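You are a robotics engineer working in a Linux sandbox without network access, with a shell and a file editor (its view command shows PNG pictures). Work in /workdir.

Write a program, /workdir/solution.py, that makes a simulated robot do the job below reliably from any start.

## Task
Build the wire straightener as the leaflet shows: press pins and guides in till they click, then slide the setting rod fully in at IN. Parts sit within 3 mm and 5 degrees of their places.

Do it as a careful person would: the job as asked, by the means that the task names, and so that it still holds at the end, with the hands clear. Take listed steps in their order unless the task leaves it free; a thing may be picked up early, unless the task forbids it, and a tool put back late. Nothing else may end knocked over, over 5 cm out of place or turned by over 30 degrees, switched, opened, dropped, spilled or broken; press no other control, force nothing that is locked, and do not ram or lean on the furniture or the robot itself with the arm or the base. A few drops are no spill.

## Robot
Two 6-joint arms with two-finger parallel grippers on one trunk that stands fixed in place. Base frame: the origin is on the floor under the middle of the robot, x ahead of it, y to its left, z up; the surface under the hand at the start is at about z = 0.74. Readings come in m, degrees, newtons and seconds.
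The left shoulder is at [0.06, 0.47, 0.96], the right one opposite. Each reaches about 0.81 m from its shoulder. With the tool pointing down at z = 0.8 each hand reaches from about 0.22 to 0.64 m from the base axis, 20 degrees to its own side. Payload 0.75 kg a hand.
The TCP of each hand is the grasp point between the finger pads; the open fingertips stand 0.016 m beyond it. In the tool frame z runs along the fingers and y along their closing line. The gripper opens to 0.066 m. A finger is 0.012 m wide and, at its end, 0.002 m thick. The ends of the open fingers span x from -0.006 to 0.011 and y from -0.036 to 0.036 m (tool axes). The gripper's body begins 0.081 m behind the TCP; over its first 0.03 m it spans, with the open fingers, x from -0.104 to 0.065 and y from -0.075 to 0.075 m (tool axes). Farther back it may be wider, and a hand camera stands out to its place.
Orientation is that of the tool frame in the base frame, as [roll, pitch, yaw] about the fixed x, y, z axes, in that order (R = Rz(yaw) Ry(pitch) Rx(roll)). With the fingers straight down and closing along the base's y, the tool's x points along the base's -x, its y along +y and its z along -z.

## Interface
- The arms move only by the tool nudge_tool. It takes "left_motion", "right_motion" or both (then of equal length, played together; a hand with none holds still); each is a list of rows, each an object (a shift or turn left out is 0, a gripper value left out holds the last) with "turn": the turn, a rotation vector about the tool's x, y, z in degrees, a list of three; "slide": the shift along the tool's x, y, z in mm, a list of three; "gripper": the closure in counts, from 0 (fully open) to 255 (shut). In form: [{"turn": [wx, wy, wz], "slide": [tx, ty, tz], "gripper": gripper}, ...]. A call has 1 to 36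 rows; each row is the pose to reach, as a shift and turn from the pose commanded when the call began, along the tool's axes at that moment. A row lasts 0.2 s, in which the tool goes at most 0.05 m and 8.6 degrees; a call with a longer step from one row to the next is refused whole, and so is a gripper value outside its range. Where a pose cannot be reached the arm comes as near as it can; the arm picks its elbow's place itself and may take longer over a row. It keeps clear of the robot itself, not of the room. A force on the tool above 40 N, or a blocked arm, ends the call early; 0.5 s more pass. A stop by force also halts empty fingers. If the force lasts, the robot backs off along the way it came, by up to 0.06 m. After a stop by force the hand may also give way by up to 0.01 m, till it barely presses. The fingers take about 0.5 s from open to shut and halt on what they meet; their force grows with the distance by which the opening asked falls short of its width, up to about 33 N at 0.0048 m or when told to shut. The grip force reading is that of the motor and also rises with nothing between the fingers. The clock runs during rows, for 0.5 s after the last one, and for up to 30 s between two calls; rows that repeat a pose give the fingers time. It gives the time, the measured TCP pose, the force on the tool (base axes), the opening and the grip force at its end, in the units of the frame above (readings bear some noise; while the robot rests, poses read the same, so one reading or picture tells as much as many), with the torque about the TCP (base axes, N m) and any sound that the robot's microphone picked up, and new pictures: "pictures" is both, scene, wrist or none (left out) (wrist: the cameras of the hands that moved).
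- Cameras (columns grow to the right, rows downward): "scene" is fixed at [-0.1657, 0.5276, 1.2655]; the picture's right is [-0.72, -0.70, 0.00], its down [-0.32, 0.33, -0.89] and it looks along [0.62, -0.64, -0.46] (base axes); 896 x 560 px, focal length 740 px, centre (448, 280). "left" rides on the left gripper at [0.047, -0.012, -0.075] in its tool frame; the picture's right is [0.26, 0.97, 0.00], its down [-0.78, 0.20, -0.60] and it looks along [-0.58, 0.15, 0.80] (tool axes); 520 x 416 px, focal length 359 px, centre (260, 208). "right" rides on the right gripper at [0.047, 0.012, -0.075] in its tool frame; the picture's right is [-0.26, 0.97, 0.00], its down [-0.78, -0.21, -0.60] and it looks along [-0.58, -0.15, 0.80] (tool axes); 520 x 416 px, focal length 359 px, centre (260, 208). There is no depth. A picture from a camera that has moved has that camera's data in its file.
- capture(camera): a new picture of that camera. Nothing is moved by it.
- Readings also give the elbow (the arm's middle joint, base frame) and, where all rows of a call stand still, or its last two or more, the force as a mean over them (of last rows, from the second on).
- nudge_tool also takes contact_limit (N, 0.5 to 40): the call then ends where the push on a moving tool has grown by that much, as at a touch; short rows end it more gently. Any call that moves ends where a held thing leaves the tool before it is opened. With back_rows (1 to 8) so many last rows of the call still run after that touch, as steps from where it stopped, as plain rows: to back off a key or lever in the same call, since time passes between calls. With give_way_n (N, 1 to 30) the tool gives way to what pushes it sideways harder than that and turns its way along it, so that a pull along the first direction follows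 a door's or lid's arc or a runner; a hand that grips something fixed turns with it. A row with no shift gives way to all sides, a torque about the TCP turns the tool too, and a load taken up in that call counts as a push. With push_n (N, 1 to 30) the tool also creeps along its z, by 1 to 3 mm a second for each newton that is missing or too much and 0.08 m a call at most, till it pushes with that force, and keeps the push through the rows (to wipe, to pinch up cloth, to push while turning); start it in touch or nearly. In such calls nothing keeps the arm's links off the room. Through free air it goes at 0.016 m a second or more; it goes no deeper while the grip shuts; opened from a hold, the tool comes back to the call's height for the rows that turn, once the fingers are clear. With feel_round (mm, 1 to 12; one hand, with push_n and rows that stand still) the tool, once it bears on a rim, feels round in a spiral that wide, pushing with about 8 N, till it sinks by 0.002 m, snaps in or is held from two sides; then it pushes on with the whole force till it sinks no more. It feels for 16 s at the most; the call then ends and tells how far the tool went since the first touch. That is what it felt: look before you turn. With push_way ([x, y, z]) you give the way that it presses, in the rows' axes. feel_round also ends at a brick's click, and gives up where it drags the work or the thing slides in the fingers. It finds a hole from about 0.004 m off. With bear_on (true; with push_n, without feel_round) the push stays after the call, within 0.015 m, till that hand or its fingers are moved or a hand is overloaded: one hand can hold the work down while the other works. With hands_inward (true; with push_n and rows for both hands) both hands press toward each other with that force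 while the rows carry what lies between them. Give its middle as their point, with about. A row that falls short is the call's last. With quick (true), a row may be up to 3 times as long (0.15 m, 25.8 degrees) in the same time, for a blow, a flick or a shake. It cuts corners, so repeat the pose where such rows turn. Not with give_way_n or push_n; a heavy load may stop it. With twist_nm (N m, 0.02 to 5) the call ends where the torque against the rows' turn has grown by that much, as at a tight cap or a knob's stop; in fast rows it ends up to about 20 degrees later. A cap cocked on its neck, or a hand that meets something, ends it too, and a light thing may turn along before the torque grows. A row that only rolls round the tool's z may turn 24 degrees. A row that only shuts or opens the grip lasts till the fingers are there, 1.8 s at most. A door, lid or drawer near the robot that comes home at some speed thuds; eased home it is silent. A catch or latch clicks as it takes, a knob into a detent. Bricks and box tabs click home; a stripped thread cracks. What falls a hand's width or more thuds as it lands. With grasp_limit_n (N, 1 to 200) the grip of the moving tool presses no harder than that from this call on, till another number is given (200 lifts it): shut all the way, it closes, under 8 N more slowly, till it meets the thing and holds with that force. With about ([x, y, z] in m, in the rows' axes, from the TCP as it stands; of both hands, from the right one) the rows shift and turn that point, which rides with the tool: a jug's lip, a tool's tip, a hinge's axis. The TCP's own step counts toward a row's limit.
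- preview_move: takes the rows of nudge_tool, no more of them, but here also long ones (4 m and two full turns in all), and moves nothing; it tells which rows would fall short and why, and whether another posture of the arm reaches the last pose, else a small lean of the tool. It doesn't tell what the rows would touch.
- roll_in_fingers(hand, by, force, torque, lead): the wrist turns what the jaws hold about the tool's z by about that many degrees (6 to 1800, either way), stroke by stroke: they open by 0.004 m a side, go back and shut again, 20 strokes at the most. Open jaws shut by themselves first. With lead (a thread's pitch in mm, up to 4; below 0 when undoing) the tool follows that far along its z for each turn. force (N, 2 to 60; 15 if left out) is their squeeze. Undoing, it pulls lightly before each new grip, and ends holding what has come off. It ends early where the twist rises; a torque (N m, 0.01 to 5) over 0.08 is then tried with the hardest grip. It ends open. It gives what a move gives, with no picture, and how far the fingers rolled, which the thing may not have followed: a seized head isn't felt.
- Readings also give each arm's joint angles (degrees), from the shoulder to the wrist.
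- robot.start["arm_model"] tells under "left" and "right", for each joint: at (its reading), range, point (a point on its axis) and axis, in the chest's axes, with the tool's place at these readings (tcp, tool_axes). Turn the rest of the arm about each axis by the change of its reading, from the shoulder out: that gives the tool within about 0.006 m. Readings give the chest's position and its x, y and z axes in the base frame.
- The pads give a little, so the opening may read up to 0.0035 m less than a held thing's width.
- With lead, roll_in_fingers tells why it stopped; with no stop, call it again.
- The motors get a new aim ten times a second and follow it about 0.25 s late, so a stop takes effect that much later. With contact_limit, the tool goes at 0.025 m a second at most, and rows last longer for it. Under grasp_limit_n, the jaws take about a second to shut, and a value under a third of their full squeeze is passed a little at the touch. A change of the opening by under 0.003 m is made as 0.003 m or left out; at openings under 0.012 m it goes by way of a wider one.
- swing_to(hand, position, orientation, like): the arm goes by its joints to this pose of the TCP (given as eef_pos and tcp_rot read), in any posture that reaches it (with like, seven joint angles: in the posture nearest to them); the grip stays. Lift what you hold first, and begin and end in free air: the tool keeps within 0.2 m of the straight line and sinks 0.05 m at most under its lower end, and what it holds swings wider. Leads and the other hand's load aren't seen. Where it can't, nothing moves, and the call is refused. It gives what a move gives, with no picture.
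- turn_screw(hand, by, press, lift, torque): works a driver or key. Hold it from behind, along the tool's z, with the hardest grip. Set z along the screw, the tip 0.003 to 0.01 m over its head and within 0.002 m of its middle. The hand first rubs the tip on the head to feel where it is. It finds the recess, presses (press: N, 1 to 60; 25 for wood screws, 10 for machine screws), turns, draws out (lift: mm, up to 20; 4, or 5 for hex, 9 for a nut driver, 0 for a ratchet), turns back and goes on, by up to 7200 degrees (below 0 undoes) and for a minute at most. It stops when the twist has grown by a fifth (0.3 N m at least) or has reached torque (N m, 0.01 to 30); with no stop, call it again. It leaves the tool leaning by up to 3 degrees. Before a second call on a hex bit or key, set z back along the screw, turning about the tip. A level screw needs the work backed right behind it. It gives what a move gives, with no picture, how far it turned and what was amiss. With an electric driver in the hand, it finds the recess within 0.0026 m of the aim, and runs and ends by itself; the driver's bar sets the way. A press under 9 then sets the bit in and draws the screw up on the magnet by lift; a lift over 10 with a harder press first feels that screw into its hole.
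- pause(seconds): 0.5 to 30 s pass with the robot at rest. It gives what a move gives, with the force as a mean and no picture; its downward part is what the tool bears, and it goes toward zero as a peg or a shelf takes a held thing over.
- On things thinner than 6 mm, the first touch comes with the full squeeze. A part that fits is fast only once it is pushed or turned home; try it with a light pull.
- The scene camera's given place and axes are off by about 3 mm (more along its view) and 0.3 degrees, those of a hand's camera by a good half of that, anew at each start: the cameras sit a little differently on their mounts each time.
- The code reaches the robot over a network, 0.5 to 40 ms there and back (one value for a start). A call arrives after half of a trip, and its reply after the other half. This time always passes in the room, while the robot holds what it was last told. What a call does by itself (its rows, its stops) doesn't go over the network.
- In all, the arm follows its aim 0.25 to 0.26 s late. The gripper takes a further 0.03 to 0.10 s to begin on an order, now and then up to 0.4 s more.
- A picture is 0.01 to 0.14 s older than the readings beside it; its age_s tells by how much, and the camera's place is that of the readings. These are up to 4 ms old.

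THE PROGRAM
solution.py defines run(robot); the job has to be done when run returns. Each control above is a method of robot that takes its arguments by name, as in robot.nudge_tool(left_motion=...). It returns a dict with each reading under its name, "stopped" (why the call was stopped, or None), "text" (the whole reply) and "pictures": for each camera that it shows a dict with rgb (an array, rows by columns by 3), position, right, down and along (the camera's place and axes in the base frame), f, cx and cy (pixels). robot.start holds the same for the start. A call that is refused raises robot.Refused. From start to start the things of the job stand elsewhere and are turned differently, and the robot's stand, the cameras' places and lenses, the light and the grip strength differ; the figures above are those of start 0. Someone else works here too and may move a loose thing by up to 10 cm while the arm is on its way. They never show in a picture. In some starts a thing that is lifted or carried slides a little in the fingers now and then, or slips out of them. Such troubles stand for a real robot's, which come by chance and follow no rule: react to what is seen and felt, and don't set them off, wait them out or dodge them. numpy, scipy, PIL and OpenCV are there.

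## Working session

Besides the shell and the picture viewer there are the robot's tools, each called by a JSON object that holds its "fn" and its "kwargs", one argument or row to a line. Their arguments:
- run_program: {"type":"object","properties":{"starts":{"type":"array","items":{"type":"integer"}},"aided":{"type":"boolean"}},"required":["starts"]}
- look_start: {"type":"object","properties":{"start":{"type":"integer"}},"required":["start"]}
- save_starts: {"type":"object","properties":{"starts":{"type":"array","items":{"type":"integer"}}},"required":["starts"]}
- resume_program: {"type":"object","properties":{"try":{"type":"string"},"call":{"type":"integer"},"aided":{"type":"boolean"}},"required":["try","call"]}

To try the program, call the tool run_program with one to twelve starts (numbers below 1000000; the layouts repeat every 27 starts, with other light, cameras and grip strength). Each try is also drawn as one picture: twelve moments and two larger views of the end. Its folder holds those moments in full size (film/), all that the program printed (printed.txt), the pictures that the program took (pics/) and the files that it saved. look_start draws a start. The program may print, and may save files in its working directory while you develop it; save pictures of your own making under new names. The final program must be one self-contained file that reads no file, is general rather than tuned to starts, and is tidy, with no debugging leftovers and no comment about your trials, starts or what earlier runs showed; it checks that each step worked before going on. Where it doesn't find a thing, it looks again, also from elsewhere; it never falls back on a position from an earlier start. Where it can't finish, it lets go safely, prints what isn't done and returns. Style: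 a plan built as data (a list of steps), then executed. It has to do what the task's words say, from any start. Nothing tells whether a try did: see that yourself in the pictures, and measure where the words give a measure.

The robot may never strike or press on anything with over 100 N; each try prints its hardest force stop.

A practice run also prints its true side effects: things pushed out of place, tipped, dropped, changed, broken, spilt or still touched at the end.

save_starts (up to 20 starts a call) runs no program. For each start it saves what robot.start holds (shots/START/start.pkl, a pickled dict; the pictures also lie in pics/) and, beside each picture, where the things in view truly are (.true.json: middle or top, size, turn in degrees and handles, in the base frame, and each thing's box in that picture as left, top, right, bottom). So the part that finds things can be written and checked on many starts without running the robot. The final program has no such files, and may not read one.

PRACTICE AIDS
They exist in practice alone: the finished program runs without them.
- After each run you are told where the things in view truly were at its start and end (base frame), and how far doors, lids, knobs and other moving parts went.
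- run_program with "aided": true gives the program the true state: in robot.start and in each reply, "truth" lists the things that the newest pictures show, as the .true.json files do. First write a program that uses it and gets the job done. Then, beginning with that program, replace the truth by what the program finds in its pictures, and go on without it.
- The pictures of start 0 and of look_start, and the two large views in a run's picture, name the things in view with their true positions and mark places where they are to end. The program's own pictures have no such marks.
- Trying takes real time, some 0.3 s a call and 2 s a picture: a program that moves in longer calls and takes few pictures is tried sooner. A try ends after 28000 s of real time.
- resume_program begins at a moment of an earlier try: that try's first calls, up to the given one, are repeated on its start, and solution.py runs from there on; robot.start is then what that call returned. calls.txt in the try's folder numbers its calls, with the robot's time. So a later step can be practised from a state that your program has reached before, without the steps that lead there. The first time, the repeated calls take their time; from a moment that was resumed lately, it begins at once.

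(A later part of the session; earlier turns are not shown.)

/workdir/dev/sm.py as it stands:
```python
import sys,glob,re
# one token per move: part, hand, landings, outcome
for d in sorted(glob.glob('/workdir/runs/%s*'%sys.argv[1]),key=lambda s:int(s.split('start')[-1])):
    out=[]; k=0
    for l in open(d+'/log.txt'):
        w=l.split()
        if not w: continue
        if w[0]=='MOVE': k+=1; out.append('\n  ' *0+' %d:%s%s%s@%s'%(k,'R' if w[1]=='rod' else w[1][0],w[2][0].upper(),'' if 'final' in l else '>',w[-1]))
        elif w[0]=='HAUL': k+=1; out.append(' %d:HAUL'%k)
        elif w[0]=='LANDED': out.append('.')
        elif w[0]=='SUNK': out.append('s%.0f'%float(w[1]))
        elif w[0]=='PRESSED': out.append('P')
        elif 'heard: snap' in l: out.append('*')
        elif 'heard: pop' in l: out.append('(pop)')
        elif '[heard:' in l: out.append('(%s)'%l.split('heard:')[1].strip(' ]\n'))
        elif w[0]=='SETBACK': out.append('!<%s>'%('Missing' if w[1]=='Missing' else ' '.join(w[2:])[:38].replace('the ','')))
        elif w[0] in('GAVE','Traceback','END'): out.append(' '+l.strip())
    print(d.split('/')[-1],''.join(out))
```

```bash
cd /workdir; cat src/e_models.py; cat src/c_view.py
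```

```text
# ------------------------------------------------------------------ the things on the bench

def edged(edges, first, second, chamfer=0.0):
    """Edges with the normals of the two faces that meet there and the width of their chamfer."""
    columns = [np.broadcast_to(column, (len(edges), 3)) for column in (first, second)]
    return np.hstack([edges, *columns, np.full((len(edges), 1), chamfer)])


def rim(radius, z, side, end, chamfer=0.0, count=24):
    """A round edge between a wall (facing out: 1, in: -1) and an end (up: 1, down: -1)."""
    edges = circle(0, 0, z, radius, count)
    return edged(edges, side * edges[:, :3] * [1, 1, 0] / radius, end * UP, chamfer)


def drawn(edges, normal=UP):
    """Edges that lie within one face."""
    return edged(edges, normal, normal)


def block(half, step, chamfer=0.0):
    """The twelve edges of a block about the origin."""
    axes, edges = np.eye(3), []
    for k in range(3):
        along, count = axes[k] * (half[k] - chamfer), max(2, round(2 * half[k] / step))
        for i, j in zip(*combinations((1, -1), (1, -1))):
            first, second = i * axes[k - 1], j * axes[k - 2]
            middle = (first + second) * half
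            edges.append(edged(line(middle - along, middle + along, count), first, second, chamfer))
    return np.vstack(edges)


def placed(pose, edges):
    result = edges.copy()
    result[:, :3] = carry(pose, edges[:, :3])
    result[:, 3:12] = (edges[:, 3:12].reshape(-1, 3) @ pose[:3, :3].T).reshape(-1, 9)
    return result


@dataclass(eq=False)
class Model:
    """What a kind of thing looks like and what room it takes."""
    name: str
    solids: list
    edges: np.ndarray
    barrels: tuple = ()   # radius, two heights and point count of each round wall about z
    paints: tuple = ()
    rests: tuple = ()     # ways to lie on a level top: height, tilt, roll, and the yaw that repeats it
    support: float = 0.5  # from which a fit to it counts
    bore: tuple = ()      # radius and half length of a bore along z

    @cached_property
    def shape(self):
        return Shape(np.vstack([solid.corners for solid in self.solids]), self.solids)

    @cached_property
    def core(self):
        """Points just inside the material."""
        return (self.edges[:, :3] - 1.5 * (self.edges[:, 6:9] + self.edges[:, 9:12]))[::3]

    @cached_property
    def leanings(self):
        """Ways to lean on something, given like the rests."""
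        tilts = {"pin": (35, 50, 65, 95, 110, 125, 145), "guide": range(22, 180, 22), "rod": (82, 94, 100)}
        return [(-carry(turn(Y, tilt) @ turn(Z, roll), self.shape.points)[:, Z].min(), tilt, roll, 360)
                for tilt in tilts.get(self.name, (15, 30, 45, 60, 75))
                for roll in ((0, 45, 90, 135) if self.name == "guide" else (0,))]

    def outline(self, eye):
        """Points and tangents of the edges that an eye in the model's frame sees."""
        corners, tangents, first, second = (self.edges[:, k:k + 3] for k in (0, 3, 6, 9))
        chamfer, rays = self.edges[:, 12], unit(eye - corners)
        on_first, on_second = (rays * first).sum(-1), (rays * second).sum(-1)
        on_chamfer = 0.7 * (on_first + on_second)
        single = chamfer * on_chamfer < 0.004 * length(eye - corners)
        middle = np.where((on_first > 0) & (on_second > 0), 0.5, (on_first > 0) == (on_chamfer > 0))
        edges = []
        for share, chosen in ((middle[:, None], single & (np.maximum(on_first, on_second) > 0.12)),
                              (0.0, ~single), (1.0, ~single)):
            points = corners - chamfer[:, None] * (share * first + (1 - share) * second)
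            edges.append(np.hstack([points, tangents, corners])[chosen])
        for radius, low, high, count in self.barrels:
            if length(eye[:2]) > radius + 0.2 * abs(eye[Z]):
                for side in (1, -1):
                    angle = np.arctan2(eye[Y], eye[X]) + side * np.arccos(radius / length(eye[:2]))
                    x, y = radius * np.cos(angle), radius * np.sin(angle)
                    contour = line((x, y, low), (x, y, high), count)
                    edges.append(np.hstack([contour, contour[:, :3]]))
        edges = np.vstack(edges)
        for solid in self.solids:
            edges = edges[~solid.hides(eye, edges[:, 6:], -0.3)]
        return np.vstack([edges[:, :6], self.far_rim(eye)]) if self.bore else edges[:, :6]

    def far_rim(self, eye):
        """What the eye sees of the bore's far end by looking through it."""
        radius, half = self.bore
        far = circle(0, 0, -np.sign(eye[Z]) * half, radius, 20)
        near = far[:, :3] + (eye - far[:, :3]) * 2 * half / (abs(eye[Z]) + half)
        return far[length(near[:, :2]) < radius - 0.4]


def blocks(name, extents, step):
    """A model made of boxes."""
    edges = [placed(shift(*np.mean(extent, 1)), block(np.diff(extent)[:, 0] / 2, step)) for extent in extents]
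    return Model(name, [box(*extent) for extent in extents], np.vstack(edges))


BUSH = Model("bush", [drum(8, (-10, 10))],
             np.vstack([rim(radius, 10 * end, side, end, chamfer, count) for end in (1, -1)
                        for radius, side, chamfer, count in ((8, 1, 0.75, 24), (5.15, -1, 0.7, 16))]),
             ((8, -9, 9, 8),), ("bronze", "orange"), ((10, 0, 0, 1), (8, 90, 0, 180)), 0.55, (5.15, 9.3))
ROLLER = Model("roller", [drum(17, (-7.5, 7.5), 24)],
               np.vstack([rim(radius, 7.5 * end, side, end, chamfer, count) for end in (1, -1)
                          for radius, side, chamfer, count in ((17, 1, 0.45, 36), (8.2, -1, 0.75, 20))]),
               ((17, 4, 7, 2), (17, -7, -4, 2)), ("plain",), ((7.5, 0, 0, 1), (17, 90, 0, 180)), 0.6, (8.2, 6.75))
PIN = Model("pin", [drum(11, (10, 20)), drum(5, (-20, 10), 10)],
            np.vstack([rim(10.8, 20, 1, 1, 0.6, 28), rim(10.8, 10, 1, -1, 0.5, 28), rim(5, -20, 1, -1, 1.0, 12)]),
            ((10.8, 10.5, 19, 4), (5, -16, 9, 11)), ("plain",), ((8.8, 79, 0, 360), (8, 0, 0, 1), (20, 180, 0, 1)))
WIRE_HOLE = shift(z=4.5)
GUIDE = Model("guide", [box((-6, 6), (-9, 9), (-13.4, 13.2))],
              np.vstack([placed(shift(z=-0.15), block(np.array([6, 9, 13.3]), 2.6, 0.35))] + [
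                  placed(WIRE_HOLE @ turn(Y, 90 * side), drawn(circle(0, 0, 6, 5.5, 24))) for side in (1, -1)] + [
                  placed(turn(Z, yaw), drawn(line((x, -y, -4.5), (x, y, -4.5), 9), (1.0, 0.0, 0.0)))
                  for yaw, x, y in ((0, 6, 9), (90, 9, 6), (180, 6, 9), (270, 9, 6))]), (), ("brass",),
              ((6, 90, 0, 360), (13.4, 0, 0, 180), (9, 90, 90, 360), (13.2, 180, 0, 180)))
ROD_TIP = 193.0
ROD = Model("rod", [drum(6.5, (-15, 15))] + [drum(2, zs, 6) for zs in pairwise(np.linspace(-ROD_TIP, -15, 9))],
            np.vstack([rim(6.4, 15, 1, 1, 0.8, 20), rim(6.4, -15, 1, -1, 0.8, 20), rim(2, -ROD_TIP, 1, -1, 0.5, 6)]),
            ((6.4, -14, 14, 10), (2, -186, -16, 30)), ("red",), ((6.5, 88.5, 0, 360),), 0.45)

ROW = 17.25
HOLES = [(-50.0, ROW), (-25.0, -ROW), (0.0, ROW), (25.0, -ROW), (50.0, ROW)]
SLOTS = (-79.0, 79.0)
BED_TOP = BENCH + 22.0
BED = Model("bed", [box((-90, 90), (-36, 36), (-22, 0))],
            np.vstack([placed(shift(z=-11), block(np.array([90, 36, 11]), 7.0, 0.5))]
                      + [drawn(circle(x, y, 0, 9.0, 20)) for x, y in HOLES]
                      + [drawn(rectangle(x, 0, 0, 7.1, 10.1, 3.5)) for x in SLOTS]), (), ("orange", "bronze"))
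TRAYS = [blocks("tray", [((-x, x), (-y, y), (-16, 0))], 10.0) for x, y in TRAY_SIZES]
STAND = blocks("stand", [((-72, 72), (-24, 24), (0, 8)), ((53, 62), (-12, 12), (8, 32)),
                         ((-62, -53), (-12, 12), (8, 32))], 5.0)
STAND.paints = ("blue",)

# The bench from its near left corner, with the next station's tray, parts and leaflet.
STATION = blocks("station", [((50, 350), (-785, -653), (0, 16))], 14.0)
STATION.edges = np.vstack([STATION.edges, drawn(line((0, 0, 0), (420, 0, 0), 30)),
                           drawn(line((0, 0, 0), (0, -700, 0), 45))])
STATION.solids += [box((0, 900), (-1500, 0), (-200, 0)), box((58, 342), (-1100, -663), (16, 48)),
                   box((295, 350), (-778, -728), (16, 155)), box((385, 600), (-1200, -685), (0, 270))]
LEAFLET = Model("leaflet",
                [Solid([[x, y, z] for y in (-210, 210) for x, z in ((0, 0), (0, 4.5), (146, 262.5), (200, 0))])],
                placed(shift(z=4.5) @ turn(Y, 29.5), drawn(np.vstack(
                    [line((0, -210, 0), (0, 210, 0), 30)]
                    + [line((0, y, 0), (0, y, 150), 20) for y in (-210, 210)]), (-1.0, 0.0, 0.0))))


@dataclass(eq=False)
class Thing:
    model: Model
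    pose: np.ndarray

    @property
    def place(self):
        return place_of(self.pose)

    @property
    def solids(self):
        return [solid.at(self.pose) for solid in self.model.solids]


@dataclass
class Assembly:
    """Things that stand fixed to each other and are fitted to pictures as one."""
    members: list

    def outline(self, eye):
        solids = [(thing, solid) for thing in self.members for solid in thing.solids]
        edges = []
        for thing in self.members:
            own = np.hstack(posed(thing.pose, thing.model.outline(carry(invert(thing.pose), eye[None])[0])))
            for owner, solid in solids:
                if owner is not thing:
                    own = own[~solid.hides(eye, own[:, :3], -0.3)]
            edges.append(own)
        return np.vstack(edges)


def sighted(model, pose, view, others):
    """The model's edges that a view shows, in the model's frame."""
    edges = model.outline(carry(invert(pose), view.eye[None])[0])
    return edges[view.shows(carry(pose, edges[:, :3]), others)]


def agreement(view, poses, edges, slack):
    """How well the picture's edges run within `slack` mm of a model's, summed for each pose."""
    scale = view.focal / length(view.eye - place_of(poses[0]))
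    return view.agreement(*view.normals(*posed(poses, edges)), slack * scale).sum(-1)


@dataclass
class Fit:
    pose: np.ndarray
    support: float   # the share of the edges in view that were found
    count: int       # how many edge points were in view

    @property
    def merit(self):
        return (self.support - 0.3) * np.sqrt(self.count)


def fit(model, pose, views, spread, others=(), axes=None, draws=0):
    """The pose near a given one at which the model's edges lie on those of the pictures.

    `spread` tells how far the pose may be off, along and about `axes` (the base axes if left out).
    """
    pivot = shift(*place_of(pose))
    if axes is not None:
        pivot[:3, :3] = axes[:3, :3]
    spread = np.maximum(spread, 1e-3)
    known = {}

    def poses(rows):
        return pivot @ twist(rows) @ invert(pivot) @ pose

    def edges_at(x):
        if not known or abs((x - known["at"]) * [1, 1, 1, 0.5, 0.5, 0.5]).max() > 1.5:
            edges = {view: sighted(model, poses(x), view, others) for view in views}
            known.update(at=x, edges={view: seen for view, seen in edges.items() if len(seen) >= 6})
        return known["edges"]

    def misfit(rows):
        moves = poses(rows)
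        return np.concatenate([((view.project(carry(moves, points)) - pixels) * normals).sum(-1)
                               for view, points, pixels, normals in matches], -1)

    starts = np.zeros((1, 6))
    edges = edges_at(starts[0])
    if not edges:
        return Fit(pose, 0.0, 0)
    if draws:
        noise = np.random.default_rng(0).normal(size=(draws, 6))
        noise[0] = 0.0
        for narrowing, kept in ((1.0, 6), (0.35, 4), (0.12, 2)):
            guesses = (starts[:, None] + narrowing * spread * noise[:draws // len(starts)]).reshape(-1, 6)
            scores = sum(agreement(view, poses(guesses), seen[::1 + len(seen) // 50], 0.5 * narrowing * spread[:3].max())
                         for view, seen in edges.items())
            starts = guesses[np.argsort(-scores)[:kept]]
            edges = edges_at(starts[0]) or edges
    best = Fit(pose, 0.0, 0)
    for x in starts:
        for reach in (4.0, 2.5, 1.5):
            edges = edges_at(x)
            matches = []
            for view, seen in edges.items():
                pixels, normals = view.normals(*posed(poses(x), seen))
                offset, clarity = view.edge_search(pixels, normals, reach)
                found = clarity > 0.25
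                matches.append((view, seen[found, :3], (pixels + offset[:, None] * normals)[found], normals[found]))
            if not matches:
                break
            x, _, left = solve(misfit, spread, x, 0.3 + reach / 4, 2)
        else:
            count = sum(map(len, edges.values()))
            support = np.exp(-0.5 * left ** 2).sum() / count
            if support > best.support:
                best = Fit(poses(x), support, count)
    return best


def fit_part(model, pose, views, spread, others=(), axes=None, draws=0):
    """Like `fit`, and tries a guide end for end as well, about its middle and about its hole."""
    found = fit(model, pose, views, spread, others, axes, draws)
    if model is GUIDE:
        flipped = max((fit(model, found.pose @ pivot @ turn(X, 180) @ invert(pivot), views, spread, others, axes)
                       for pivot in (np.eye(4), WIRE_HOLE)), key=lambda found: found.merit)
        return flipped if flipped.merit > found.merit + 0.5 else found
    return found

# ------------------------------------------------------------------ pictures

# Colours against that of the bench: warmth, greenness and the spreads of both.
PAINTS = {"bench": (0.0, 0.0, 0.06, 0.014), "blue": (-0.62, -0.048, 0.11, 0.016),
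          "orange": (0.75, -0.14, 0.28, 0.026), "bronze": (0.5, -0.075, 0.25, 0.03),
          "brass": (0.35, 0.05, 0.25, 0.026), "plain": (-0.27, -0.02, 0.12, 0.02),
          "red": (1.0, -0.6, 0.4, 0.2)}
PAINT_NUMBERS = {paint: number for number, paint in enumerate(PAINTS, 1)}


def sample(image, pixels):
    """Bilinear samples of an image; zero outside it."""
    count = pixels.size // 2
    flat = np.zeros((count + 1024 - count % 1024, 2), np.float32)
    flat[:count] = pixels.reshape(-1, 2)
    values = cv2.remap(image, flat.reshape(-1, 1024, 2), None, cv2.INTER_LINEAR)
    return values.reshape(len(flat), -1)[:count].reshape(pixels.shape[:-1] + image.shape[2:])


def blur(image, sigma):
    return cv2.GaussianBlur(image, (0, 0), sigma)


def grain(tones):
    """Edges as vectors at twice their angle, about one long whatever their contrast."""
    across, down = (cv2.Sobel(tones, -1, *order, scale=0.125) for order in ((1, 0), (0, 1)))
    xx, yy, xy = (cv2.transform(a * b, np.ones((1, 3))) for a, b in
                  ((across, across), (down, down), (across, down)))
    scale = 0.5 * (xx + yy) + 0.5 * cv2.dilate(xx + yy, np.ones((3, 3), np.uint8)) + 0.02 ** 2
    return cv2.merge([(xx - yy) / scale, 2 * xy / scale])


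class View:
    """One picture with its camera and with what stood in its way."""

    def __init__(self, picture, pose, arm=None):
        self.rgb = np.ascontiguousarray(picture["rgb"])
        self.focal = float(picture["f"])
        self.centre = np.array([picture["cx"], picture["cy"]]) - 0.5
        self.size = np.array(self.rgb.shape[1::-1])
        self.pose = pose
        self.arm = arm
        self.joints = None if arm is None else arm.joints.copy()
        self.blockers = []
        self.tint = np.zeros(2)

    @property
    def eye(self):
        return place_of(self.pose)

    def shifted(self, correction):
        """The same picture with its camera moved."""
        view = copy(self)
        view.pose, view.blockers = correction @ self.pose, [solid.at(correction) for solid in self.blockers]
        return view

    def project(self, points, pose=None):
        local = carry(invert(self.pose if pose is None else pose), points)
        return local[..., :2] / np.maximum(local[..., 2:], 1.0) * self.focal + self.centre

    def shows(self, points, others=(), border=3):
        """Which points lie in the picture with nothing in front of them."""
        pixels = self.project(points)
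        seen = ((pixels > border) & (pixels < self.size - 1 - border)).all(-1)
        if not seen.any():
            return seen
        middle = points[seen].mean(0)
        extent = length(points[seen] - middle).max()
        ray = self.eye - middle
        for solids, grow in ((self.blockers, 0.7), (others, -0.3)):
            for solid in solids:
                along = np.clip((solid.centre - middle) @ ray / (ray @ ray), 0, 1)
                if length(solid.centre - middle - along * ray) < solid.radius + extent + 1:
                    seen[seen] = ~solid.hides(self.eye, points[seen], grow)
        return seen

    def normals(self, points, tangents, pose=None):
        """Pixels of edge points and the directions across the edge there."""
        pixels = self.project(points, pose)
        along = unit(self.project(points + 0.1 * tangents, pose) - pixels)
        return pixels, np.stack([along[..., 1], -along[..., 0]], -1)

    @cached_property
    def marks(self):
        """How much each pixel looks like a thin white line on blue."""
        smooth = blur(self.rgb.astype(np.float32), 0.8)
        ground = cv2.morphologyEx(smooth, cv2.MORPH_OPEN, np.ones((7, 7), np.uint8))
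        blue = (ground[..., 2] + 5) > 1.15 * (ground[..., 0] + 5)
        return np.minimum(np.log((smooth[..., 0] + 8) / (ground[..., 0] + 8)), 0.8) * blue

    @cached_property
    def tones(self):
        """Brightness and two colour contrasts, which shade changes little."""
        red, green, blue = cv2.split(cv2.log(blur(self.rgb.astype(np.float32), 0.7) + 20.0))
        return cv2.merge([(red + green + blue) / 3, blur(2 * (red - blue), 0.6), blur(2 * green - red - blue, 0.6)])

    @cached_property
    def hues(self):
        """Warmth and greenness at half size."""
        red, green, blue = cv2.split(cv2.log(cv2.pyrDown(self.rgb.astype(np.float32)) + 6.0))
        return cv2.merge([red - blue, green - 0.6 * red - 0.4 * blue])

    @cached_property
    def paints(self):
        """The number of the likeliest paint at half size; zero where the robot is in the way."""
        table = np.array(list(PAINTS.values()), np.float32)
        misfit = ((self.hues - self.tint.astype(np.float32))[:, :, None] - table[:, :2]) / table[:, 2:]
        paints = 1 + (3 * np.log1p((misfit ** 2).sum(-1) / 4) + np.log(table[:, 2:].prod(-1))).argmin(-1)
        rows, columns = np.mgrid[4:self.size[1]:8, 4:self.size[0]:8]
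        rays = np.stack([columns - self.centre[0], rows - self.centre[1], 0 * rows + self.focal], -1)
        ends = carry(self.pose, 1000.0 * unit(rays.reshape(-1, 3)))
        hidden = np.any([solid.hides(self.eye, ends, 1.0) for solid in self.blockers], 0)
        hidden = cv2.resize(hidden.reshape(rows.shape).astype(np.uint8), paints.shape[::-1])
        return (paints * (hidden == 0)).astype(np.uint8)

    def paint_at(self, points):
        return sample(self.paints, np.rint(self.project(points) / 2))

    @cached_property
    def grains(self):
        """The picture's edges at full, half and quarter size."""
        half = cv2.pyrDown(self.tones)
        return [grain(blur(self.tones, 0.6)), grain(half), grain(cv2.pyrDown(half))]

    def agreement(self, pixels, normals, slack=0.0):
        """How well the picture's edges run across these normals, within `slack` pixels or so."""
        level = int(slack > 2.0) + int(slack > 4.0)
        seen, wanted = sample(self.grains[level], pixels / 2 ** level), doubled(normals)
        return seen[..., 0] * wanted[..., 0] + seen[..., 1] * wanted[..., 1]

    def edge_search(self, pixels, normals, reach):
        """Offsets to the clearest edge near each pixel, and how well it runs as expected."""
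        offsets = np.arange(-reach - 0.5, reach + 0.6, 0.5)
        places = pixels[:, None] + offsets[:, None] * normals[:, None]
        tones = sample(self.tones, places + 0.5 * normals[:, None]) - sample(self.tones, places - 0.5 * normals[:, None])
        offset, height = crest(length(tones), offsets, np.exp(-0.8 * (offsets / reach) ** 2))
        return offset, (height > 0) * self.agreement(pixels + offset[:, None] * normals, normals)

    def forget(self):
        """Frees the images derived from the picture."""
        for name in ("marks", "tones", "grains", "hues", "paints"):
            self.__dict__.pop(name, None)


class Plan:
    """A level grid over the bench, with a border so that patterns may reach past its ends."""

    def __init__(self, xs, ys, step, border):
        self.step, self.border = step, int(border / step) + 1
        margin = self.border * step
        self.xs, self.ys = (np.arange(low - margin, high + margin, step) for low, high in (xs, ys))

    def points(self, z):
        return lattice(self.xs, self.ys, [z]).reshape(len(self.xs), len(self.ys), 3)

    def match(self, image, pattern, yaws, weights=None):
        """The best mean that a flat pattern of points collects from an image, and its (x, y, yaw)."""
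        weights = np.ones(len(pattern)) if weights is None else weights
        rows, columns = np.array(image.shape) - 2 * self.border
        best = (-np.inf, None)
        for yaw in yaws:
            cells = np.rint(carry(turn(Z, yaw), pattern[:, :3])[:, :2] / self.step).astype(int)
            total = np.zeros((rows, columns), np.float32)
            for (i, j), weight in zip(cells + self.border, weights / len(pattern)):
                cv2.scaleAdd(image[i:i + rows, j:j + columns], weight, total, total)
            i, j = np.unravel_index(total.argmax(), total.shape)
            if total[i, j] > best[0]:
                best = (total[i, j], (self.xs[i + self.border], self.ys[j + self.border], yaw))
        return best


def doubled(directions):
    """Unit vectors at twice the angle, which are the same for opposite directions."""
    x, y = directions[..., 0], directions[..., 1]
    return np.stack([x * x - y * y, 2 * x * y], -1)


def crest(profiles, offsets, liking=None):
    """Place and height of the highest crest in each profile; height zero where there is none."""
    inner = profiles[:, 1:-1]
    crests = np.where((inner >= profiles[:, :-2]) & (inner > profiles[:, 2:]), inner, 0.0)
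    best = (crests if liking is None else crests * liking[1:-1]).argmax(1)
    rows = np.arange(len(profiles))
    before, top, after = (profiles[rows, best + k] for k in range(3))
    between = 0.5 * (before - after) / np.minimum(before - 2 * top + after, -1e-9)
    return offsets[best + 1] + np.clip(between, -1, 1) * (offsets[1] - offsets[0]), crests[rows, best]


def circle(x, y, z, radius, count):
    """Points and tangents of a level circle."""
    angle = (np.arange(count) + 0.5) * 2 * np.pi / count
    cos, sin, zero = np.cos(angle), np.sin(angle), np.zeros(count)
    return np.stack([x + radius * cos, y + radius * sin, z + zero, -sin, cos, zero], -1)


def line(a, b, count):
    """Points and tangents of a straight edge, clear of its ends."""
    a, b = np.array(a, float), np.array(b, float)
    points = a + (np.arange(count)[:, None] + 0.7) / (count + 0.4) * (b - a)
    return np.hstack([points, np.tile(unit(b - a), (count, 1))])


def rectangle(x, y, z, half_x, half_y, step):
    corners = [(x + i * half_x, y + j * half_y, z) for i, j in ((1, 1), (-1, 1), (-1, -1), (1, -1))]
    return np.vstack([line(a, b, max(2, round(length(np.subtract(a, b)) / step)))
                      for a, b in zip(corners, corners[1:] + corners[:1])])


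def posed(pose, edges):
    """Points and tangents of edges, carried by a pose."""
    return carry(pose, edges[:, :3]), edges[:, 3:6] @ np.swapaxes(pose[..., :3, :3], -1, -2)
```

```bash
cd /workdir; sed -i "s/elif 'heard' in l:/elif '[heard:' in l:/" dev/sm.py; python dev/sm.py 020 | cut -c1-700
```

```text
020_start2  1:bR@73.s4 2:bR@147.s4 3:bL@185.s4 4:bL@245.s5 5:bL@296.s4 6:rL@336.s14 7:rL@381.s14 8:rL@425.s14 9:rL@474.s16 10:rL@530.s16 11:pR@584.s20*P 12:pR@657.s23*P 13:pR@730.s20*P 14:pR@805.s22!<Missing>!<bed is not to be seen>!<bed is not to be seen>!<bed is not to be seen>!<bed is not to be seen>!<bed is not to be seen>!<bed is not to be seen>!<bed is not to be seen>!<bed is not to be seen>!<bed is not to be seen>!<bed is not to be seen>!<bed is not to be seen>!<bed is not to be seen> GAVE UP END cpu 270 sim 1840 calls 853
020_start4  1:bR@65.s4 2:bR@141.s4 3:bR@183.s4 4:bL>@220 5:bR@252!<Missing> 6:bR@288.s4 7:bL@337.s4 8:rR@380.s16 9:rR@433.s14 10:rL@476.s14 11:rL>@519 12:rR@547.s16 13:rL@596.s16 14:pR@647.s20*P 15:pR@723.s20*P 16:pR@790.s21*P 17:pR@855.s21!<Missing> 18:pR@1067!<bed is not where it was>!<Missing>!<bed is not to be seen>!<bed is not to be seen>!<bed is not to be seen>!<bed is not to be seen>!<bed is not to be seen>!<bed is not to be seen>!<bed is not to be seen>!<bed is not to be seen>!<bed is not to be seen> GAVE UP END cpu 280 sim 1859 calls 902
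020_start5  1:bR@70..s4 2:bR@169.....s4 3:bR@298.s4 4:bR@339..s4 5:bR@398..s4 6:rR@479.s1.s14 7:rR@557...s14 8:rR@644.s14P!<roller was not heard to go home> 9:rR@821!<bed is not where it was>!<bed is not to be seen>!<bed is not to be seen>!<bed is not to be seen>!<bed is not to be seen>!<bed is not to be seen>!<bed is not to be seen>!<bed is not to be seen>!<bed is not to be seen>!<bed is not to be seen>!<bed is not to be seen>!<bed is not to be seen> GAVE UP END cpu 237 sim 1799 calls 881
020_start6  1:bL@63!<Missing> 2:bL@125.s6 3:bL@170.s3 4:bL@219.s4 5:bL@263.s5 6:bL@311.s4 7:rL@366.s15 8:rL@415.s14 9:rL@470.s15 10:rL@515.s14 11:rL@567.s2..s16 12:pR@673.s20*P 13:pL@756.s21*P 14:pL@845!<bed is not where it was>!<bed is not to be seen>!<bed is not to be seen>!<bed is not to be seen>!<bed is not to be seen>!<bed is not to be seen>!<bed is not to be seen>!<bed is not to be seen>!<bed is not to be seen>!<bed is not to be seen>!<bed is not to be seen>!<bed is not to be seen> GAVE UP END cpu 259 sim 1696 calls 849
020_start7  1:bL@62.s4 2:bL@130.s5 3:bL@173.s4 4:bL@213.s4 5:bL@253.s4 6:rL@300.s14 7:rL@345.s16 8:rL@388.s16 9:rL@445.s15 10:rL@492.s14 11:pL@550.s20*P 12:pL@616.s19*P 13:pL@683.s22*P 14:pR>@747 15:pL@776.s20!<Missing>!<Missing>!<Missing>!<Missing>!<bed is not to be seen>!<bed is not to be seen>!<bed is not to be seen>!<bed is not to be seen>!<bed is not to be seen>!<bed is not to be seen>!<bed is not to be seen>!<bed is not to be seen>!<bed is not to be seen> GAVE UP END cpu 306 sim 1804 calls 836
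020_start9  1:bL@67.s4 2:bL@138.s5 3:bL@197.s4 4:bR@237.s4 5:bR>@280 6:bR@311.s4 7:rR@359.s15 8:rL@405.s15 9:rL@450.s1.s14 10:rL@515.s15 11:rL>@563 12:rL@599.s16 13:pR@643..s20*P 14:pR@749.s20*P 15:pR@826!<bed is not where it was> 16:pR@879.s21*P 17:pR@955!<bed is not where it was>!<bed is not to be seen>!<bed is not to be seen>!<bed is not to be seen>!<bed is not to be seen>!<bed is not to be seen>!<bed is not to be seen>!<bed is not to be seen>!<bed is not to be seen>!<bed is not to be seen>!<bed is not to be seen>!<bed is not to be seen> GAVE UP END cpu 256 sim 1841 calls 941
020_start13  1:bR@63.s4 2:bL@134.s4 3:bL@189.s5 4:bL@232.s4 5:bL@280.s4 6:rR@322.s15 7:rL@385.s15 8:rL@440.s16 9:rL@480.s15 10:rL@524.s16 11:pR@578.s21*P 12:pR@647.s20*P 13:pR@719!<stopped in row 5 (right hand): hel> 14:pL@773.s1.s0.s1..!<bed is not where it was>!<bed is not to be seen>!<bed is not to be seen>!<bed is not to be seen>!<bed is not to be seen>!<bed is not to be seen>!<bed is not to be seen>!<bed is not to be seen>!<bed is not to be seen>!<bed is not to be seen>!<bed is not to be seen>!<bed is not to be seen> GAVE UP END cpu 263 sim 1843 calls 877
020_start20  1:bR@68.s4 2:bR@144.s4 3:bR@198..s3 4:bR@253.s4 5:bR@285.s4 6:rR@327!<Missing> 7:rR@361.s16 8:rR@416.s15 9:rR@457.s15 10:rL>@504!<roller has slid in fingers> 11:rR@570.s16 12:rL>@629 13:rR@661.s16 14:pR@708.s22*P 15:pR@776.s23*P 16:pR@856.s21!<Missing> 17:pR@990!<bed is not where it was>!<bed is not to be seen>!<bed is not to be seen>!<bed is not to be seen>!<bed is not to be seen>!<bed is not to be seen>!<bed is not to be seen>!<bed is not to be seen>!<bed is not to be seen>!<bed is not to be seen> GAVE UP END cpu 262 sim 1775 calls 834
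020_start25  1:bR@61.s4 2:bL@139.s4 3:bL@182.s5 4:bR@222.s4 5:bR>@270 6:bL@298.s4 7:rL@360.s16 8:rL@415.s15 9:rL@459.s16 10:rL@501.s16 11:rL@556.s16 12:pR@600.s20*P 13:pR@674.s20*P 14:pR@752!<pin has slid in fingers> 15:pR@818.s20*P 16:pR@904.s19!<Missing>!<no grip takes a pin to its seat>!<bed is not to be seen>!<bed is not to be seen>!<bed is not to be seen>!<bed is not to be seen>!<bed is not to be seen>!<bed is not to be seen>!<bed is not to be seen>!<bed is not to be seen>!<bed is not to be seen>!<bed is not to be seen> GAVE UP END cpu 261 sim 1766 calls 855
```

```bash
cd /workdir; awk '/^MOVE/{k++} k>=12' runs/020_start2/log.txt | cut -c1-170 | head -170
```

```text
MOVE pin right [ 318.1 -344.5  749. ] final worth 15.3 tilt 29 t 657
  refit pin [-0.3  0.2 -0.4] 0.73 63
      #161 c404
    track [ 0.4 -2.7 -1.4] [-0.   0.2  0.  -0.1  0.3  0. ] [1.5, -0.3, 3.3]
    track [ 0.2 -0.4  0.3] [-0.1  0.2  0.1  0.1  0.4 -0.2] [-1.3, -0.4, 2.8]
    track [ 0.3 -0.6  0.3] [-0.2  0.1  0.2  0.1  0.5 -0.1] [-0.6, -1.1, 2.8]
    settle [ 0.3 -0.6  0.3]
  gripped 20.5 of 21.6 from 37.6 [ 0.3 -0.6  0.3]
  gauge [-0.7 -0.2  0.1  0.1  0.2  0.1] 0.77 0.77 47
      #162 c410
  gauge [ 0.4  0.1 -0.9 -0.   0.3 -0. ] 0.60 0.51 46
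      #163 c411
  bed [-0.5 -0.6  0.4  0.1  0.2 -0.2] 0.67 182
      #164 c411
  post across 0.96 shown 0.38 at 290 room 45 of 35
    aim [-0.5  0.5] -4.9 0.4
  gauge [ 0.2  0.1 -0.4  0.1  0.   0.1] 0.61 0.60 47
      #165 c415
  cross 0.00 [ 51  77  89 101 117 126 122 112 105  97  63] [0.8 0.6 0.3] 0.62 47 0.68 41
      #166 c415
  bed [-0.  -0.2  0.3  0.2  0.5  0.2] 0.68 188
      #167 c415
  bed [ 1.2  0.1 -0.3 -0.1 -0.1 -0.4] 0.76 637
      #168 c415
    under [-0.1  0.1  0.   0.   0.2 -0. ] 0.78 24
      #169 c415
    under [-0.   0.2  0.1  0.4 -1.  -0. ] 0.81 70
      #170 c415
  ENTRY [-1.3 -0.8 -5.5] [-2.3 -2.5 -5.8] [-1.5 -0.8 -4.9]
    aim [-0.6  0.4] -4.9 0.5
    aim [ 0.2 -0.3] -3.1 0.4
    sink 5.5 lag -0.33
    sink 3.6 lag -0.26
    sink 1.7 lag -0.25
    sink 1.4 lag -0.04
    sink -3.4 lag -0.27
  LANDED pin [-1.5 -0.5 -6. ] tilt 49
    bear 2 [ -0.4   0.  -10.9] [-3.1, -4.0, 4.6]
    bear 2 [ -0.4  -0.1 -16.3] [-1.3, -5.3, 4.6]
    bear 2 [ -0.1   0.  -18.1] [-3.7, -5.6, 8.4]
    bear 2 [ -0.1   0.3 -19. ] [-5.4, -7.9, 11.7]
    bear 2 [ -0.    0.3 -19. ] [-5.1, -7.0, 11.0]
    bear 5 [ -0.1   0.1 -22.7] [4.6, 2.1, 9.7]
  SUNK 22.7 of 21.0
  bed [ 0.5 -0.3  1.3  0.3  0.6 -0.4] 0.67 265
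      #171 c431
  bed [ 0.5  0.7 -0.1 -0.1 -0.2 -0.1] 0.75 623
      #172 c432
  CHECK pin [7.5 0.2 1.2] 0.74 102 2
      #173 c432
      #174 c432
POINT c433 t706 ('pin', 14) done 11
  bed [ 0.1  1.2  0.8  0.2  0.4 -0.3] 0.68 363
      #175 c435
    aim [ 0.6 -1. ] -9.4 0.2
    aim [ 0.1 -0.1] -5.8 0.8
    sink 14.7 lag -0.36
    sink 14.7 lag -0.08
    sink 11.8 lag -0.50
    sink 8.7 lag -0.27
    sink 8.7 lag -0.33
    sink 8.6 lag -0.18
    sink 8.5 lag -0.16
    sink 8.4 lag -0.05
    sink 8.2 lag 0.19
    sink 6.7 lag 0.28
    bear 4 [ 0.3  1.2 -3.7] [-2.3, -1.4, 10.7]
    bear 4 [ 0.3  1.2 -3.8] [-2.0, -2.1, 10.3]
      [heard: snap]
    bear 8 [ 0.3  0.6 -7.7] [2.3, 1.3, 11.5]
  PRESSED 7.7 of 7.5 1
POINT c454 t730 ('pin', 12) done 12
MOVE pin right [ 382.8 -353.4  748.9] final worth 14.7 tilt 45 t 730
  refit pin [ 0.3  0.3 -0.3] 0.81 75
      #176 c456
    track [-1.3 -0.4 -1.3] [-0.1  0.2 -0.1 -0.   0.2 -0.1] [-2.4, -0.9, 4.0]
    track [-0.1 -1.1  0.1] [-0.   0.1  0.1 -0.3  0.3  0. ] [-1.5, -1.9, 2.8]
    track [-0.3  0.7 -0.1] [-0.2  0.   0.1 -0.3  0.1 -0.2] [-2.3, -2.2, 4.2]
    settle [-0.3  0.7 -0.1]
  gripped 20.5 of 21.6 from 35.6 [-0.3  0.7 -0.1]
  gauge [-0.1 -0.1  0.3  0.2 -0.  -0.1] 0.76 0.76 64
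      #177 c462
  gauge [ 0.2  0.1  0.   0.2 -0.4 -0.1] 0.85 0.84 64
      #178 c463
  bed [ 0.1 -1.2  0.5 -0.3 -0.3 -0. ] 0.67 165
      #179 c463
  post across 0.95 shown 0.88 at 180 room 35 of 167
    aim [ 0.9 -0.5] -7.4 0.3
  gauge [-0.4 -0.1  0.8  0.  -0.6 -0. ] 0.80 0.80 62
      #180 c467
  cross 0.00 [ 56  85  98 110 127 139 130 109  96  89  61] [-0.7  0.9  1.6] 0.80 64 0.70 60
      #181 c467
  bed [ 0.1  0.2  0.3 -0.1 -0.1  0.1] 0.65 202
      #182 c467
  bed [ 0.3 -0.3 -0.1  0.3 -0.1  0.2] 0.69 589
      #183 c467
    under [-0.  -0.1  0.1 -0.8  1.   0. ] 0.79 34
      #184 c467
    under [-0.6  0.3  0.2 -0.2 -1.3  0. ] 0.80 71
      #185 c467
  ENTRY [-1.3 -2.6 -7.2] [-0.6 -3.1 -8.9] [ 0.1 -2.  -8.3]
    aim [ 1.7 -0.4] -8.3 1.6
    aim [ 0.2 -1.5] -9.1 1.3
    aim [-0.3 -0.2] -8.5 1.5
    sink 9.0 lag -0.30
    sink 8.8 lag -0.20
    sink 6.7 lag -0.19
    sink 2.5 lag -0.29
    sink -1.4 lag -0.43
  LANDED pin [-0.9 -0.9 -4. ] tilt 34
    bear 2 [-0.4 -0.5 -8.7] [-3.7, -2.9, 4.0]
    bear 2 [ -0.5  -0.3 -12. ] [-4.6, -4.6, 6.7]
    bear 2 [ -0.4  -0.2 -16.2] [-4.0, -3.7, 5.4]
    bear 2 [ -0.   -0.3 -18.1] [-5.5, -4.7, 8.2]
    bear 2 [  0.7   0.4 -18.6] [-4.7, -5.2, 9.7]
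    bear 5 [  1.7   1.2 -19. ] [-3.2, -2.3, 10.5]
    bear 8 [  1.8   0.9 -20. ] [-4.3, -6.3, 13.2]
    bear 8 [  1.8   1.  -20. ] [-4.6, -5.5, 13.5]
  SUNK 20.0 of 21.0
  bed [-0.3 -0.1 -0.  -0.1 -0.2 -0.1] 0.64 281
      #186 c486
  bed [ 0.8  0.1 -0.2  0.2  0.   0.2] 0.69 553
      #187 c487
  CHECK pin [10.4  0.2  1. ] 0.79 112 2
      #188 c487
      #189 c487
POINT c488 t782 ('pin', 12) done 12
  bed [-0.1  0.4 -0.2 -0.   0.1  0.4] 0.68 271
      #190 c490
    aim [ 1.4 -1.7] -4.6 0.3
    aim [-0.7  0.7] -4.9 0.2
    sink 14.3 lag -0.64
    sink 14.1 lag -0.31
    sink 14.9 lag -0.20
    sink 12.7 lag -0.44
    sink 12.7 lag -0.33
    sink 12.4 lag 0.02
    sink 12.4 lag -0.24
    sink 12.3 lag -0.11
    sink 12.1 lag 0.18
    sink 12.0 lag 0.46
    bear 4 [ 2.6  1.8 -0.5] [5.8, 5.4, 12.7]
    bear 8 [ 2.1  1.4 -0.6] [-2.4, -2.2, 15.2]
      [heard: snap]
    bear 12 [-0.1 -1.1 -9.8] [-3.9, -3.7, 11.5]
  PRESSED 9.8 of 10.5 1
POINT c509 t805 ('pin', 13) done 13
MOVE pin right [ 283.8 -154.4  748.9] final worth 13.1 tilt 26 t 805
  refit pin [ 0.4 -0.1 -0.7] 0.71 67
      #191 c511
    track [-2.1 -0.5  1.6] [-0.2 -0.2  0.1 -0.5  0.5  0.5] [-2.8, -2.7, 2.8]
    track [-0.8  0.2 -0.3] [-0.2 -0.1  0.2 -0.   0.3 -0. ] [-2.4, -2.8, 4.1]
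    track [ 0.3 -0.3 -0.2] [-0.1 -0.2  0.3  0.2  0.1 -0.2] [-1.5, -2.5, 3.7]
    settle [ 0.3 -0.3 -0.2]
  gripped 20.5 of 21.6 from 33.6 [ 0.3 -0.3 -0.2]
  gauge [-2.9 -0.3 -2.6 -0.3 -0.4 -0.4] 0.68 0.67 53
      #192 c517
  gauge [-0.1  0.1 -0.1 -0.1  0.5 -0.1] 0.72 0.70 51
      #193 c518
  bed [-0.6  0.2 -1.3  0.1  0.  -0.2] 0.70 346
      #194 c518
  post across 1.00 shown 1.00 at 180 room 45 of 598
    aim [-2.4  0.2] -6.9 0.6
    aim [-0.9 -0.1] -6.1 0.4
  gauge [ 0.6  0.4 -1.   0.3 -0.4  0.4] 0.61 0.65 51
      #195 c523
  cross 0.00 [ 63  86  96 110 124 135 133 116 100 102  83] [-1.2  1.3 -0.6] 0.66 48 0.72 60
      #196 c523
  bed [-0.6 -0.2 -2.9 -0.1  0.1  0.1] 0.70 366
      #197 c523
```

```bash
cd /workdir; cat dev/ov.py dev/zo.py dev/vw.py
```

```text
import sys,pickle,cv2,numpy as np,glob
# ov.py RUN n[:r] ... ; r=0 whole picture
d=glob.glob('/workdir/runs/%s*'%sys.argv[1])[0]; ims=[]; S=416
for a in sys.argv[2:]:
    n,r=(list(map(int,a.split(':')))+[70])[:2]; tag,jpg,uv,ok,c=pickle.load(open(d+"/ov/%04d.pkl"%n,"rb"))[:5]; im=cv2.imdecode(jpg,1)
    if r==0: c=np.array(im.shape[1::-1])/2; r=im.shape[1]/2
    s=S/2/r; im=cv2.warpAffine(im,np.array([[s,0,(r-c[0])*s],[0,s,(r-c[1])*s]]),(S,S),flags=cv2.INTER_CUBIC)
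    for p,g in zip((uv-c+r)*s,ok): cv2.circle(im,(int(round(p[0])),int(round(p[1]))),1,(0,255,0) if g else (255,0,255),-1)
    cv2.putText(im,'%d %s'%(n,tag),(3,15),0,.55,(0,255,255),2); ims.append(im)
k=min(4,len(ims)); ims+=[ims[0]*0]*(-len(ims)%k); cv2.imwrite('/workdir/dbg/a.png',np.vstack([np.hstack(ims[i:i+k]) for i in range(0,len(ims),k)]))
import sys,pickle,cv2,numpy as np,glob
# zo.py RUN:n:r ... plain zooms
ims=[]; S=520
for a in sys.argv[1:]:
    run,n,r=a.split(':'); r=int(r); d=glob.glob('/workdir/runs/%s*'%run)[0]; tag,jpg,uv,ok,c=pickle.load(open(d+"/ov/%04d.pkl"%int(n),"rb"))[:5]; im=cv2.imdecode(jpg,1)
    s=S/2/r; im=cv2.warpAffine(im,np.array([[s,0,(r-c[0])*s],[0,s,(r-c[1])*s]]),(S,S),flags=cv2.INTER_CUBIC); cv2.putText(im,a,(3,15),0,.55,(0,255,255),2); ims.append(im)
k=min(3,len(ims)); ims+=[ims[0]*0]*(-len(ims)%k); cv2.imwrite('/workdir/dbg/a.png',np.vstack([np.hstack(ims[i:i+k]) for i in range(0,len(ims),k)]))
from mp import *
import harness,lib
def rec(run,n): return pickle.load(open(glob.glob('/workdir/runs/%s*'%run)[0]+'/ov/%04d.pkl'%n,'rb'))
def getview(run,n):
    tag,jpg,uv,ok,c,d=rec(run,n); v=View(dict(rgb=cv2.imdecode(jpg,1)[...,::-1],f=d['f'],cx=d['c'][0]+.5,cy=d['c'][1]+.5),d['cam'])
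    v.blockers=[Solid(a.astype(float),b.astype(float)) for a,b in d['blockers']]; v.joints=d['joints']; v.d=d; return v
def builder(run,call):
    P=pickle.load(open(glob.glob('/workdir/runs/%s*'%run)[0]+'/points.pkl','rb')); d=P[max(k for k in P if k<=call)]
    b=Builder(FakeRobot(pickle.load(open(d['origin'],'rb'))['start'])); harness.restore(lib,b,d); return b
```

```bash
cd /workdir; awk '/^MOVE/{k++} k>=14' runs/020_start2/log.txt | cut -c1-170 | sed -n 18,100p | grep -v "sink\|aim"
```

```text
  gauge [ 0.6  0.4 -1.   0.3 -0.4  0.4] 0.61 0.65 51
      #195 c523
  cross 0.00 [ 63  86  96 110 124 135 133 116 100 102  83] [-1.2  1.3 -0.6] 0.66 48 0.72 60
      #196 c523
  bed [-0.6 -0.2 -2.9 -0.1  0.1  0.1] 0.70 366
      #197 c523
  bed [ 5.4  3.5 -4.7 -0.3  0.   0.1] 0.59 553
      #198 c523
    under [ 1.3 -0.5  0.2 -0.7  0.5 -0. ] 0.74 34
      #199 c523
    under [ 0.5 -0.3  0.4  1.2 -2.  -0. ] 0.63 48
      #200 c523
  ENTRY [-3.7 -1.2 -8.5] [ 0.7 -6.9 -9.1] [-2.7 -1.8 -6.1]
  LANDED pin [ 1.  -0.2 -3. ] tilt 55
    bear 2 [ 0.3 -0.5 -8.9] [-1.4, 1.1, 3.9]
    bear 2 [  0.4  -0.3 -13.7] [-2.6, 0.0, 5.0]
    bear 2 [  0.5  -0.2 -16.9] [-5.8, -1.1, 6.9]
    bear 2 [  0.4  -0.1 -18.2] [-9.6, -4.6, 10.9]
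    bear 2 [  0.6  -0.1 -18.4] [-9.6, -4.1, 10.9]
    bear 5 [  0.8  -0.4 -21.5] [-4.0, 2.5, 10.7]
  SUNK 21.5 of 21.0
  bed [-1.  -0.3 -5.3 -0.2 -0.3  0.4] 0.50 397
      #201 c538
  bed [ 3.6  2.1 -4.2 -0.7  0.3 -0.2] 0.30 520
      #202 c539
  CHECK pin [6.5 3.7 4.1] 0.87 47 1
      #203 c539
SETBACK Missing [471.6 -79.6 774.2]
  refind bed [ 6.   2.6 -1.   0.  -0.   0.3] 0.24 1763
  refind bed [ 2.9  1.2 -1.   0.1 -0.  -0.9] 0.29 1416
SETBACK Setback the bed is not to be seen
  refind bed [ 4.2  0.3 -1.2  0.  -0.1 -0.1] 0.25 1734
  refind bed [ 2.2  1.5 -0.6 -0.   0.   0.3] 0.27 1319
SETBACK Setback the bed is not to be seen
  refind bed [ 4.1  1.4 -1.2 -0.  -0.1  0. ] 0.25 1734
  refind bed [ 2.2  2.1 -1.2  0.  -0.  -1.6] 0.28 1505
SETBACK Setback the bed is not to be seen
  refind bed [ 4.2  1.1 -1.4  0.1 -0.1  0.1] 0.26 1731
  refind bed [ 1.7  1.3 -0.8  0.  -0.  -1.2] 0.28 1516
SETBACK Setback the bed is not to be seen
  refind bed [ 5.7  1.  -1.3  0.  -0.1  0.2] 0.23 1734
  refind bed [ 4.4 -0.9 -0.9 -0.  -0.  -1.3] 0.27 1393
SETBACK Setback the bed is not to be seen
  refind bed [ 4.   1.9 -1.6  0.  -0.1  1.3] 0.24 1739
  refind bed [ 1.3  1.  -0.9  0.   0.   0.4] 0.28 1677
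SETBACK Setback the bed is not to be seen
  refind bed [ 3.8  2.8 -1.3 -0.  -0.   0.2] 0.25 1731
  refind bed [ 2.1  0.5 -0.5  0.1 -0.   0.5] 0.28 1300
SETBACK Setback the bed is not to be seen
  refind bed [ 3.2  2.3 -1.5 -0.  -0.   0.3] 0.24 1737
  refind bed [ 1.5  1.2 -0.7  0.   0.  -2.3] 0.28 1505
SETBACK Setback the bed is not to be seen
  refind bed [ 4.7  0.6 -1.4  0.1  0.1  0. ] 0.25 1733
  refind bed [ 1.8  0.1 -1.1  0.  -0.   0. ] 0.29 1303
SETBACK Setback the bed is not to be seen
  refind bed [ 3.2  2.5 -1.1  0.  -0.2  1. ] 0.24 1737
  refind bed [ 3.2  3.  -1.4  0.1 -0.   0.5] 0.29 1415
SETBACK Setback the bed is not to be seen
  refind bed [ 3.9  1.8 -1.1 -0.  -0.  -1.4] 0.25 1731
  refind bed [ 2.2  0.6 -0.5  0.   0.  -1.3] 0.33 1320
SETBACK Setback the bed is not to be seen
  refind bed [ 4.7  2.1 -1.4 -0.1  0.  -0.9] 0.23 1726
  refind bed [ 1.9  0.6 -0.6  0.1  0.   0.9] 0.28 1291
SETBACK Setback the bed is not to be seen
GAVE UP
END cpu 270 sim 1840 calls 853
```

```bash
cd /workdir; python dev/ov.py 020_start2 187:120 188:120 194:200 197:200 198:120 201:200 202:120 203:100
```

```text
(no output)
```

View /workdir/dbg/a.png

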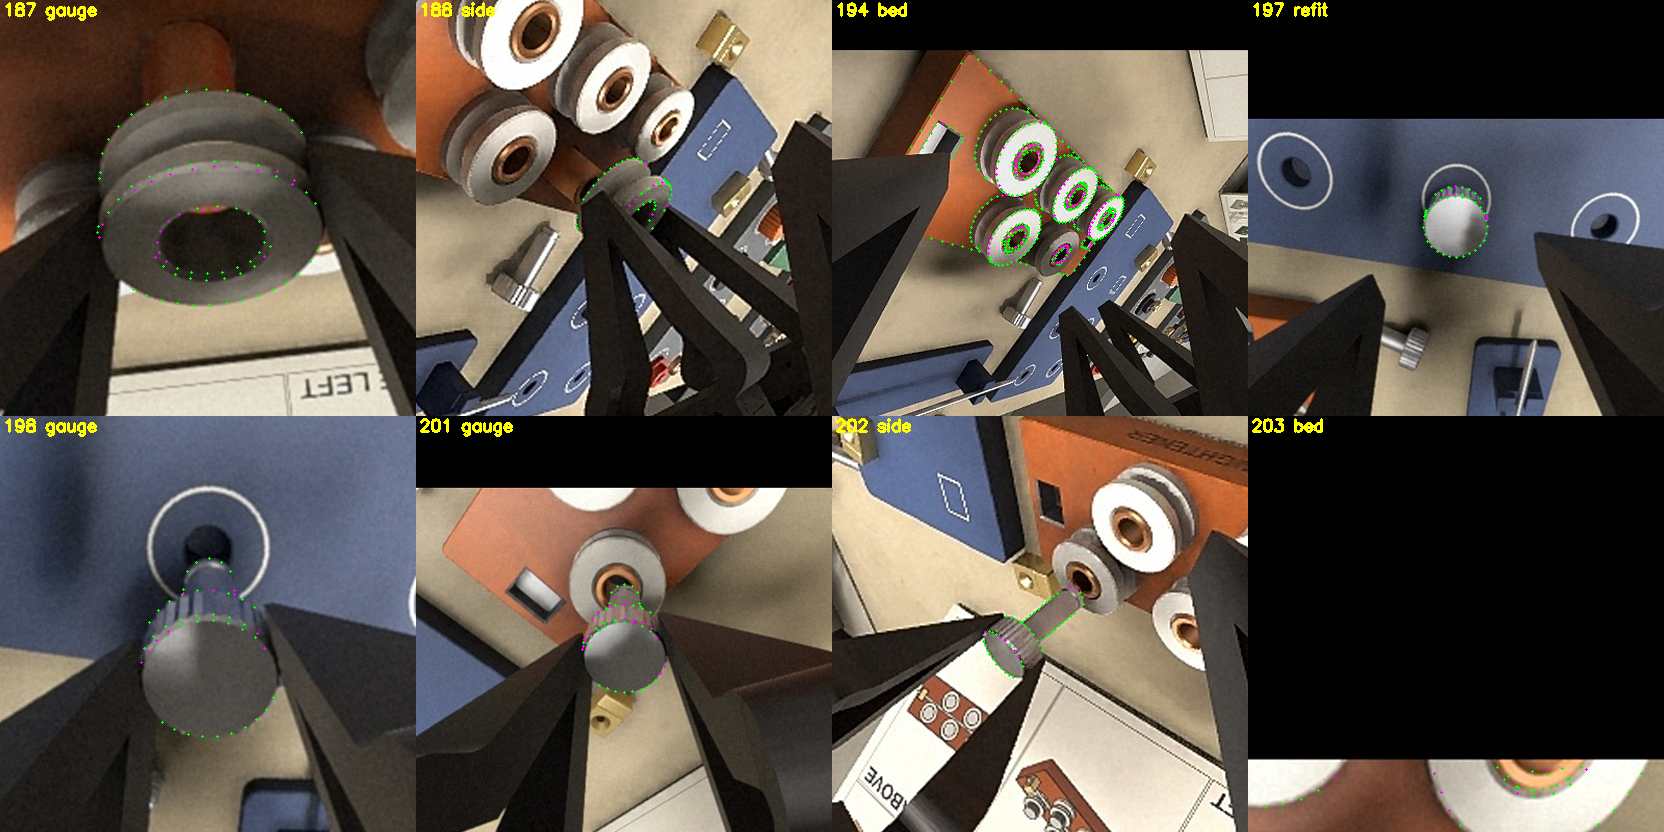

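```bash
cd /workdir; sed -i "s#glob.glob('/workdir/runs/%s\*'%sys.argv\[1\])\[0\]#sorted(glob.glob('/workdir/runs/%s*'%sys.argv[1]))[0]#" dev/ov.py; sed -i "s#glob.glob('/workdir/runs/%s\*'%run)\[0\]#sorted(glob.glob('/workdir/runs/%s*'%run))[0]#" dev/zo.py dev/vw.py; python dev/ov.py 020_start2 187:120 188:120 194:200 197:200 198:120 201:200 202:120 203:100
```

```text
(no output)
```

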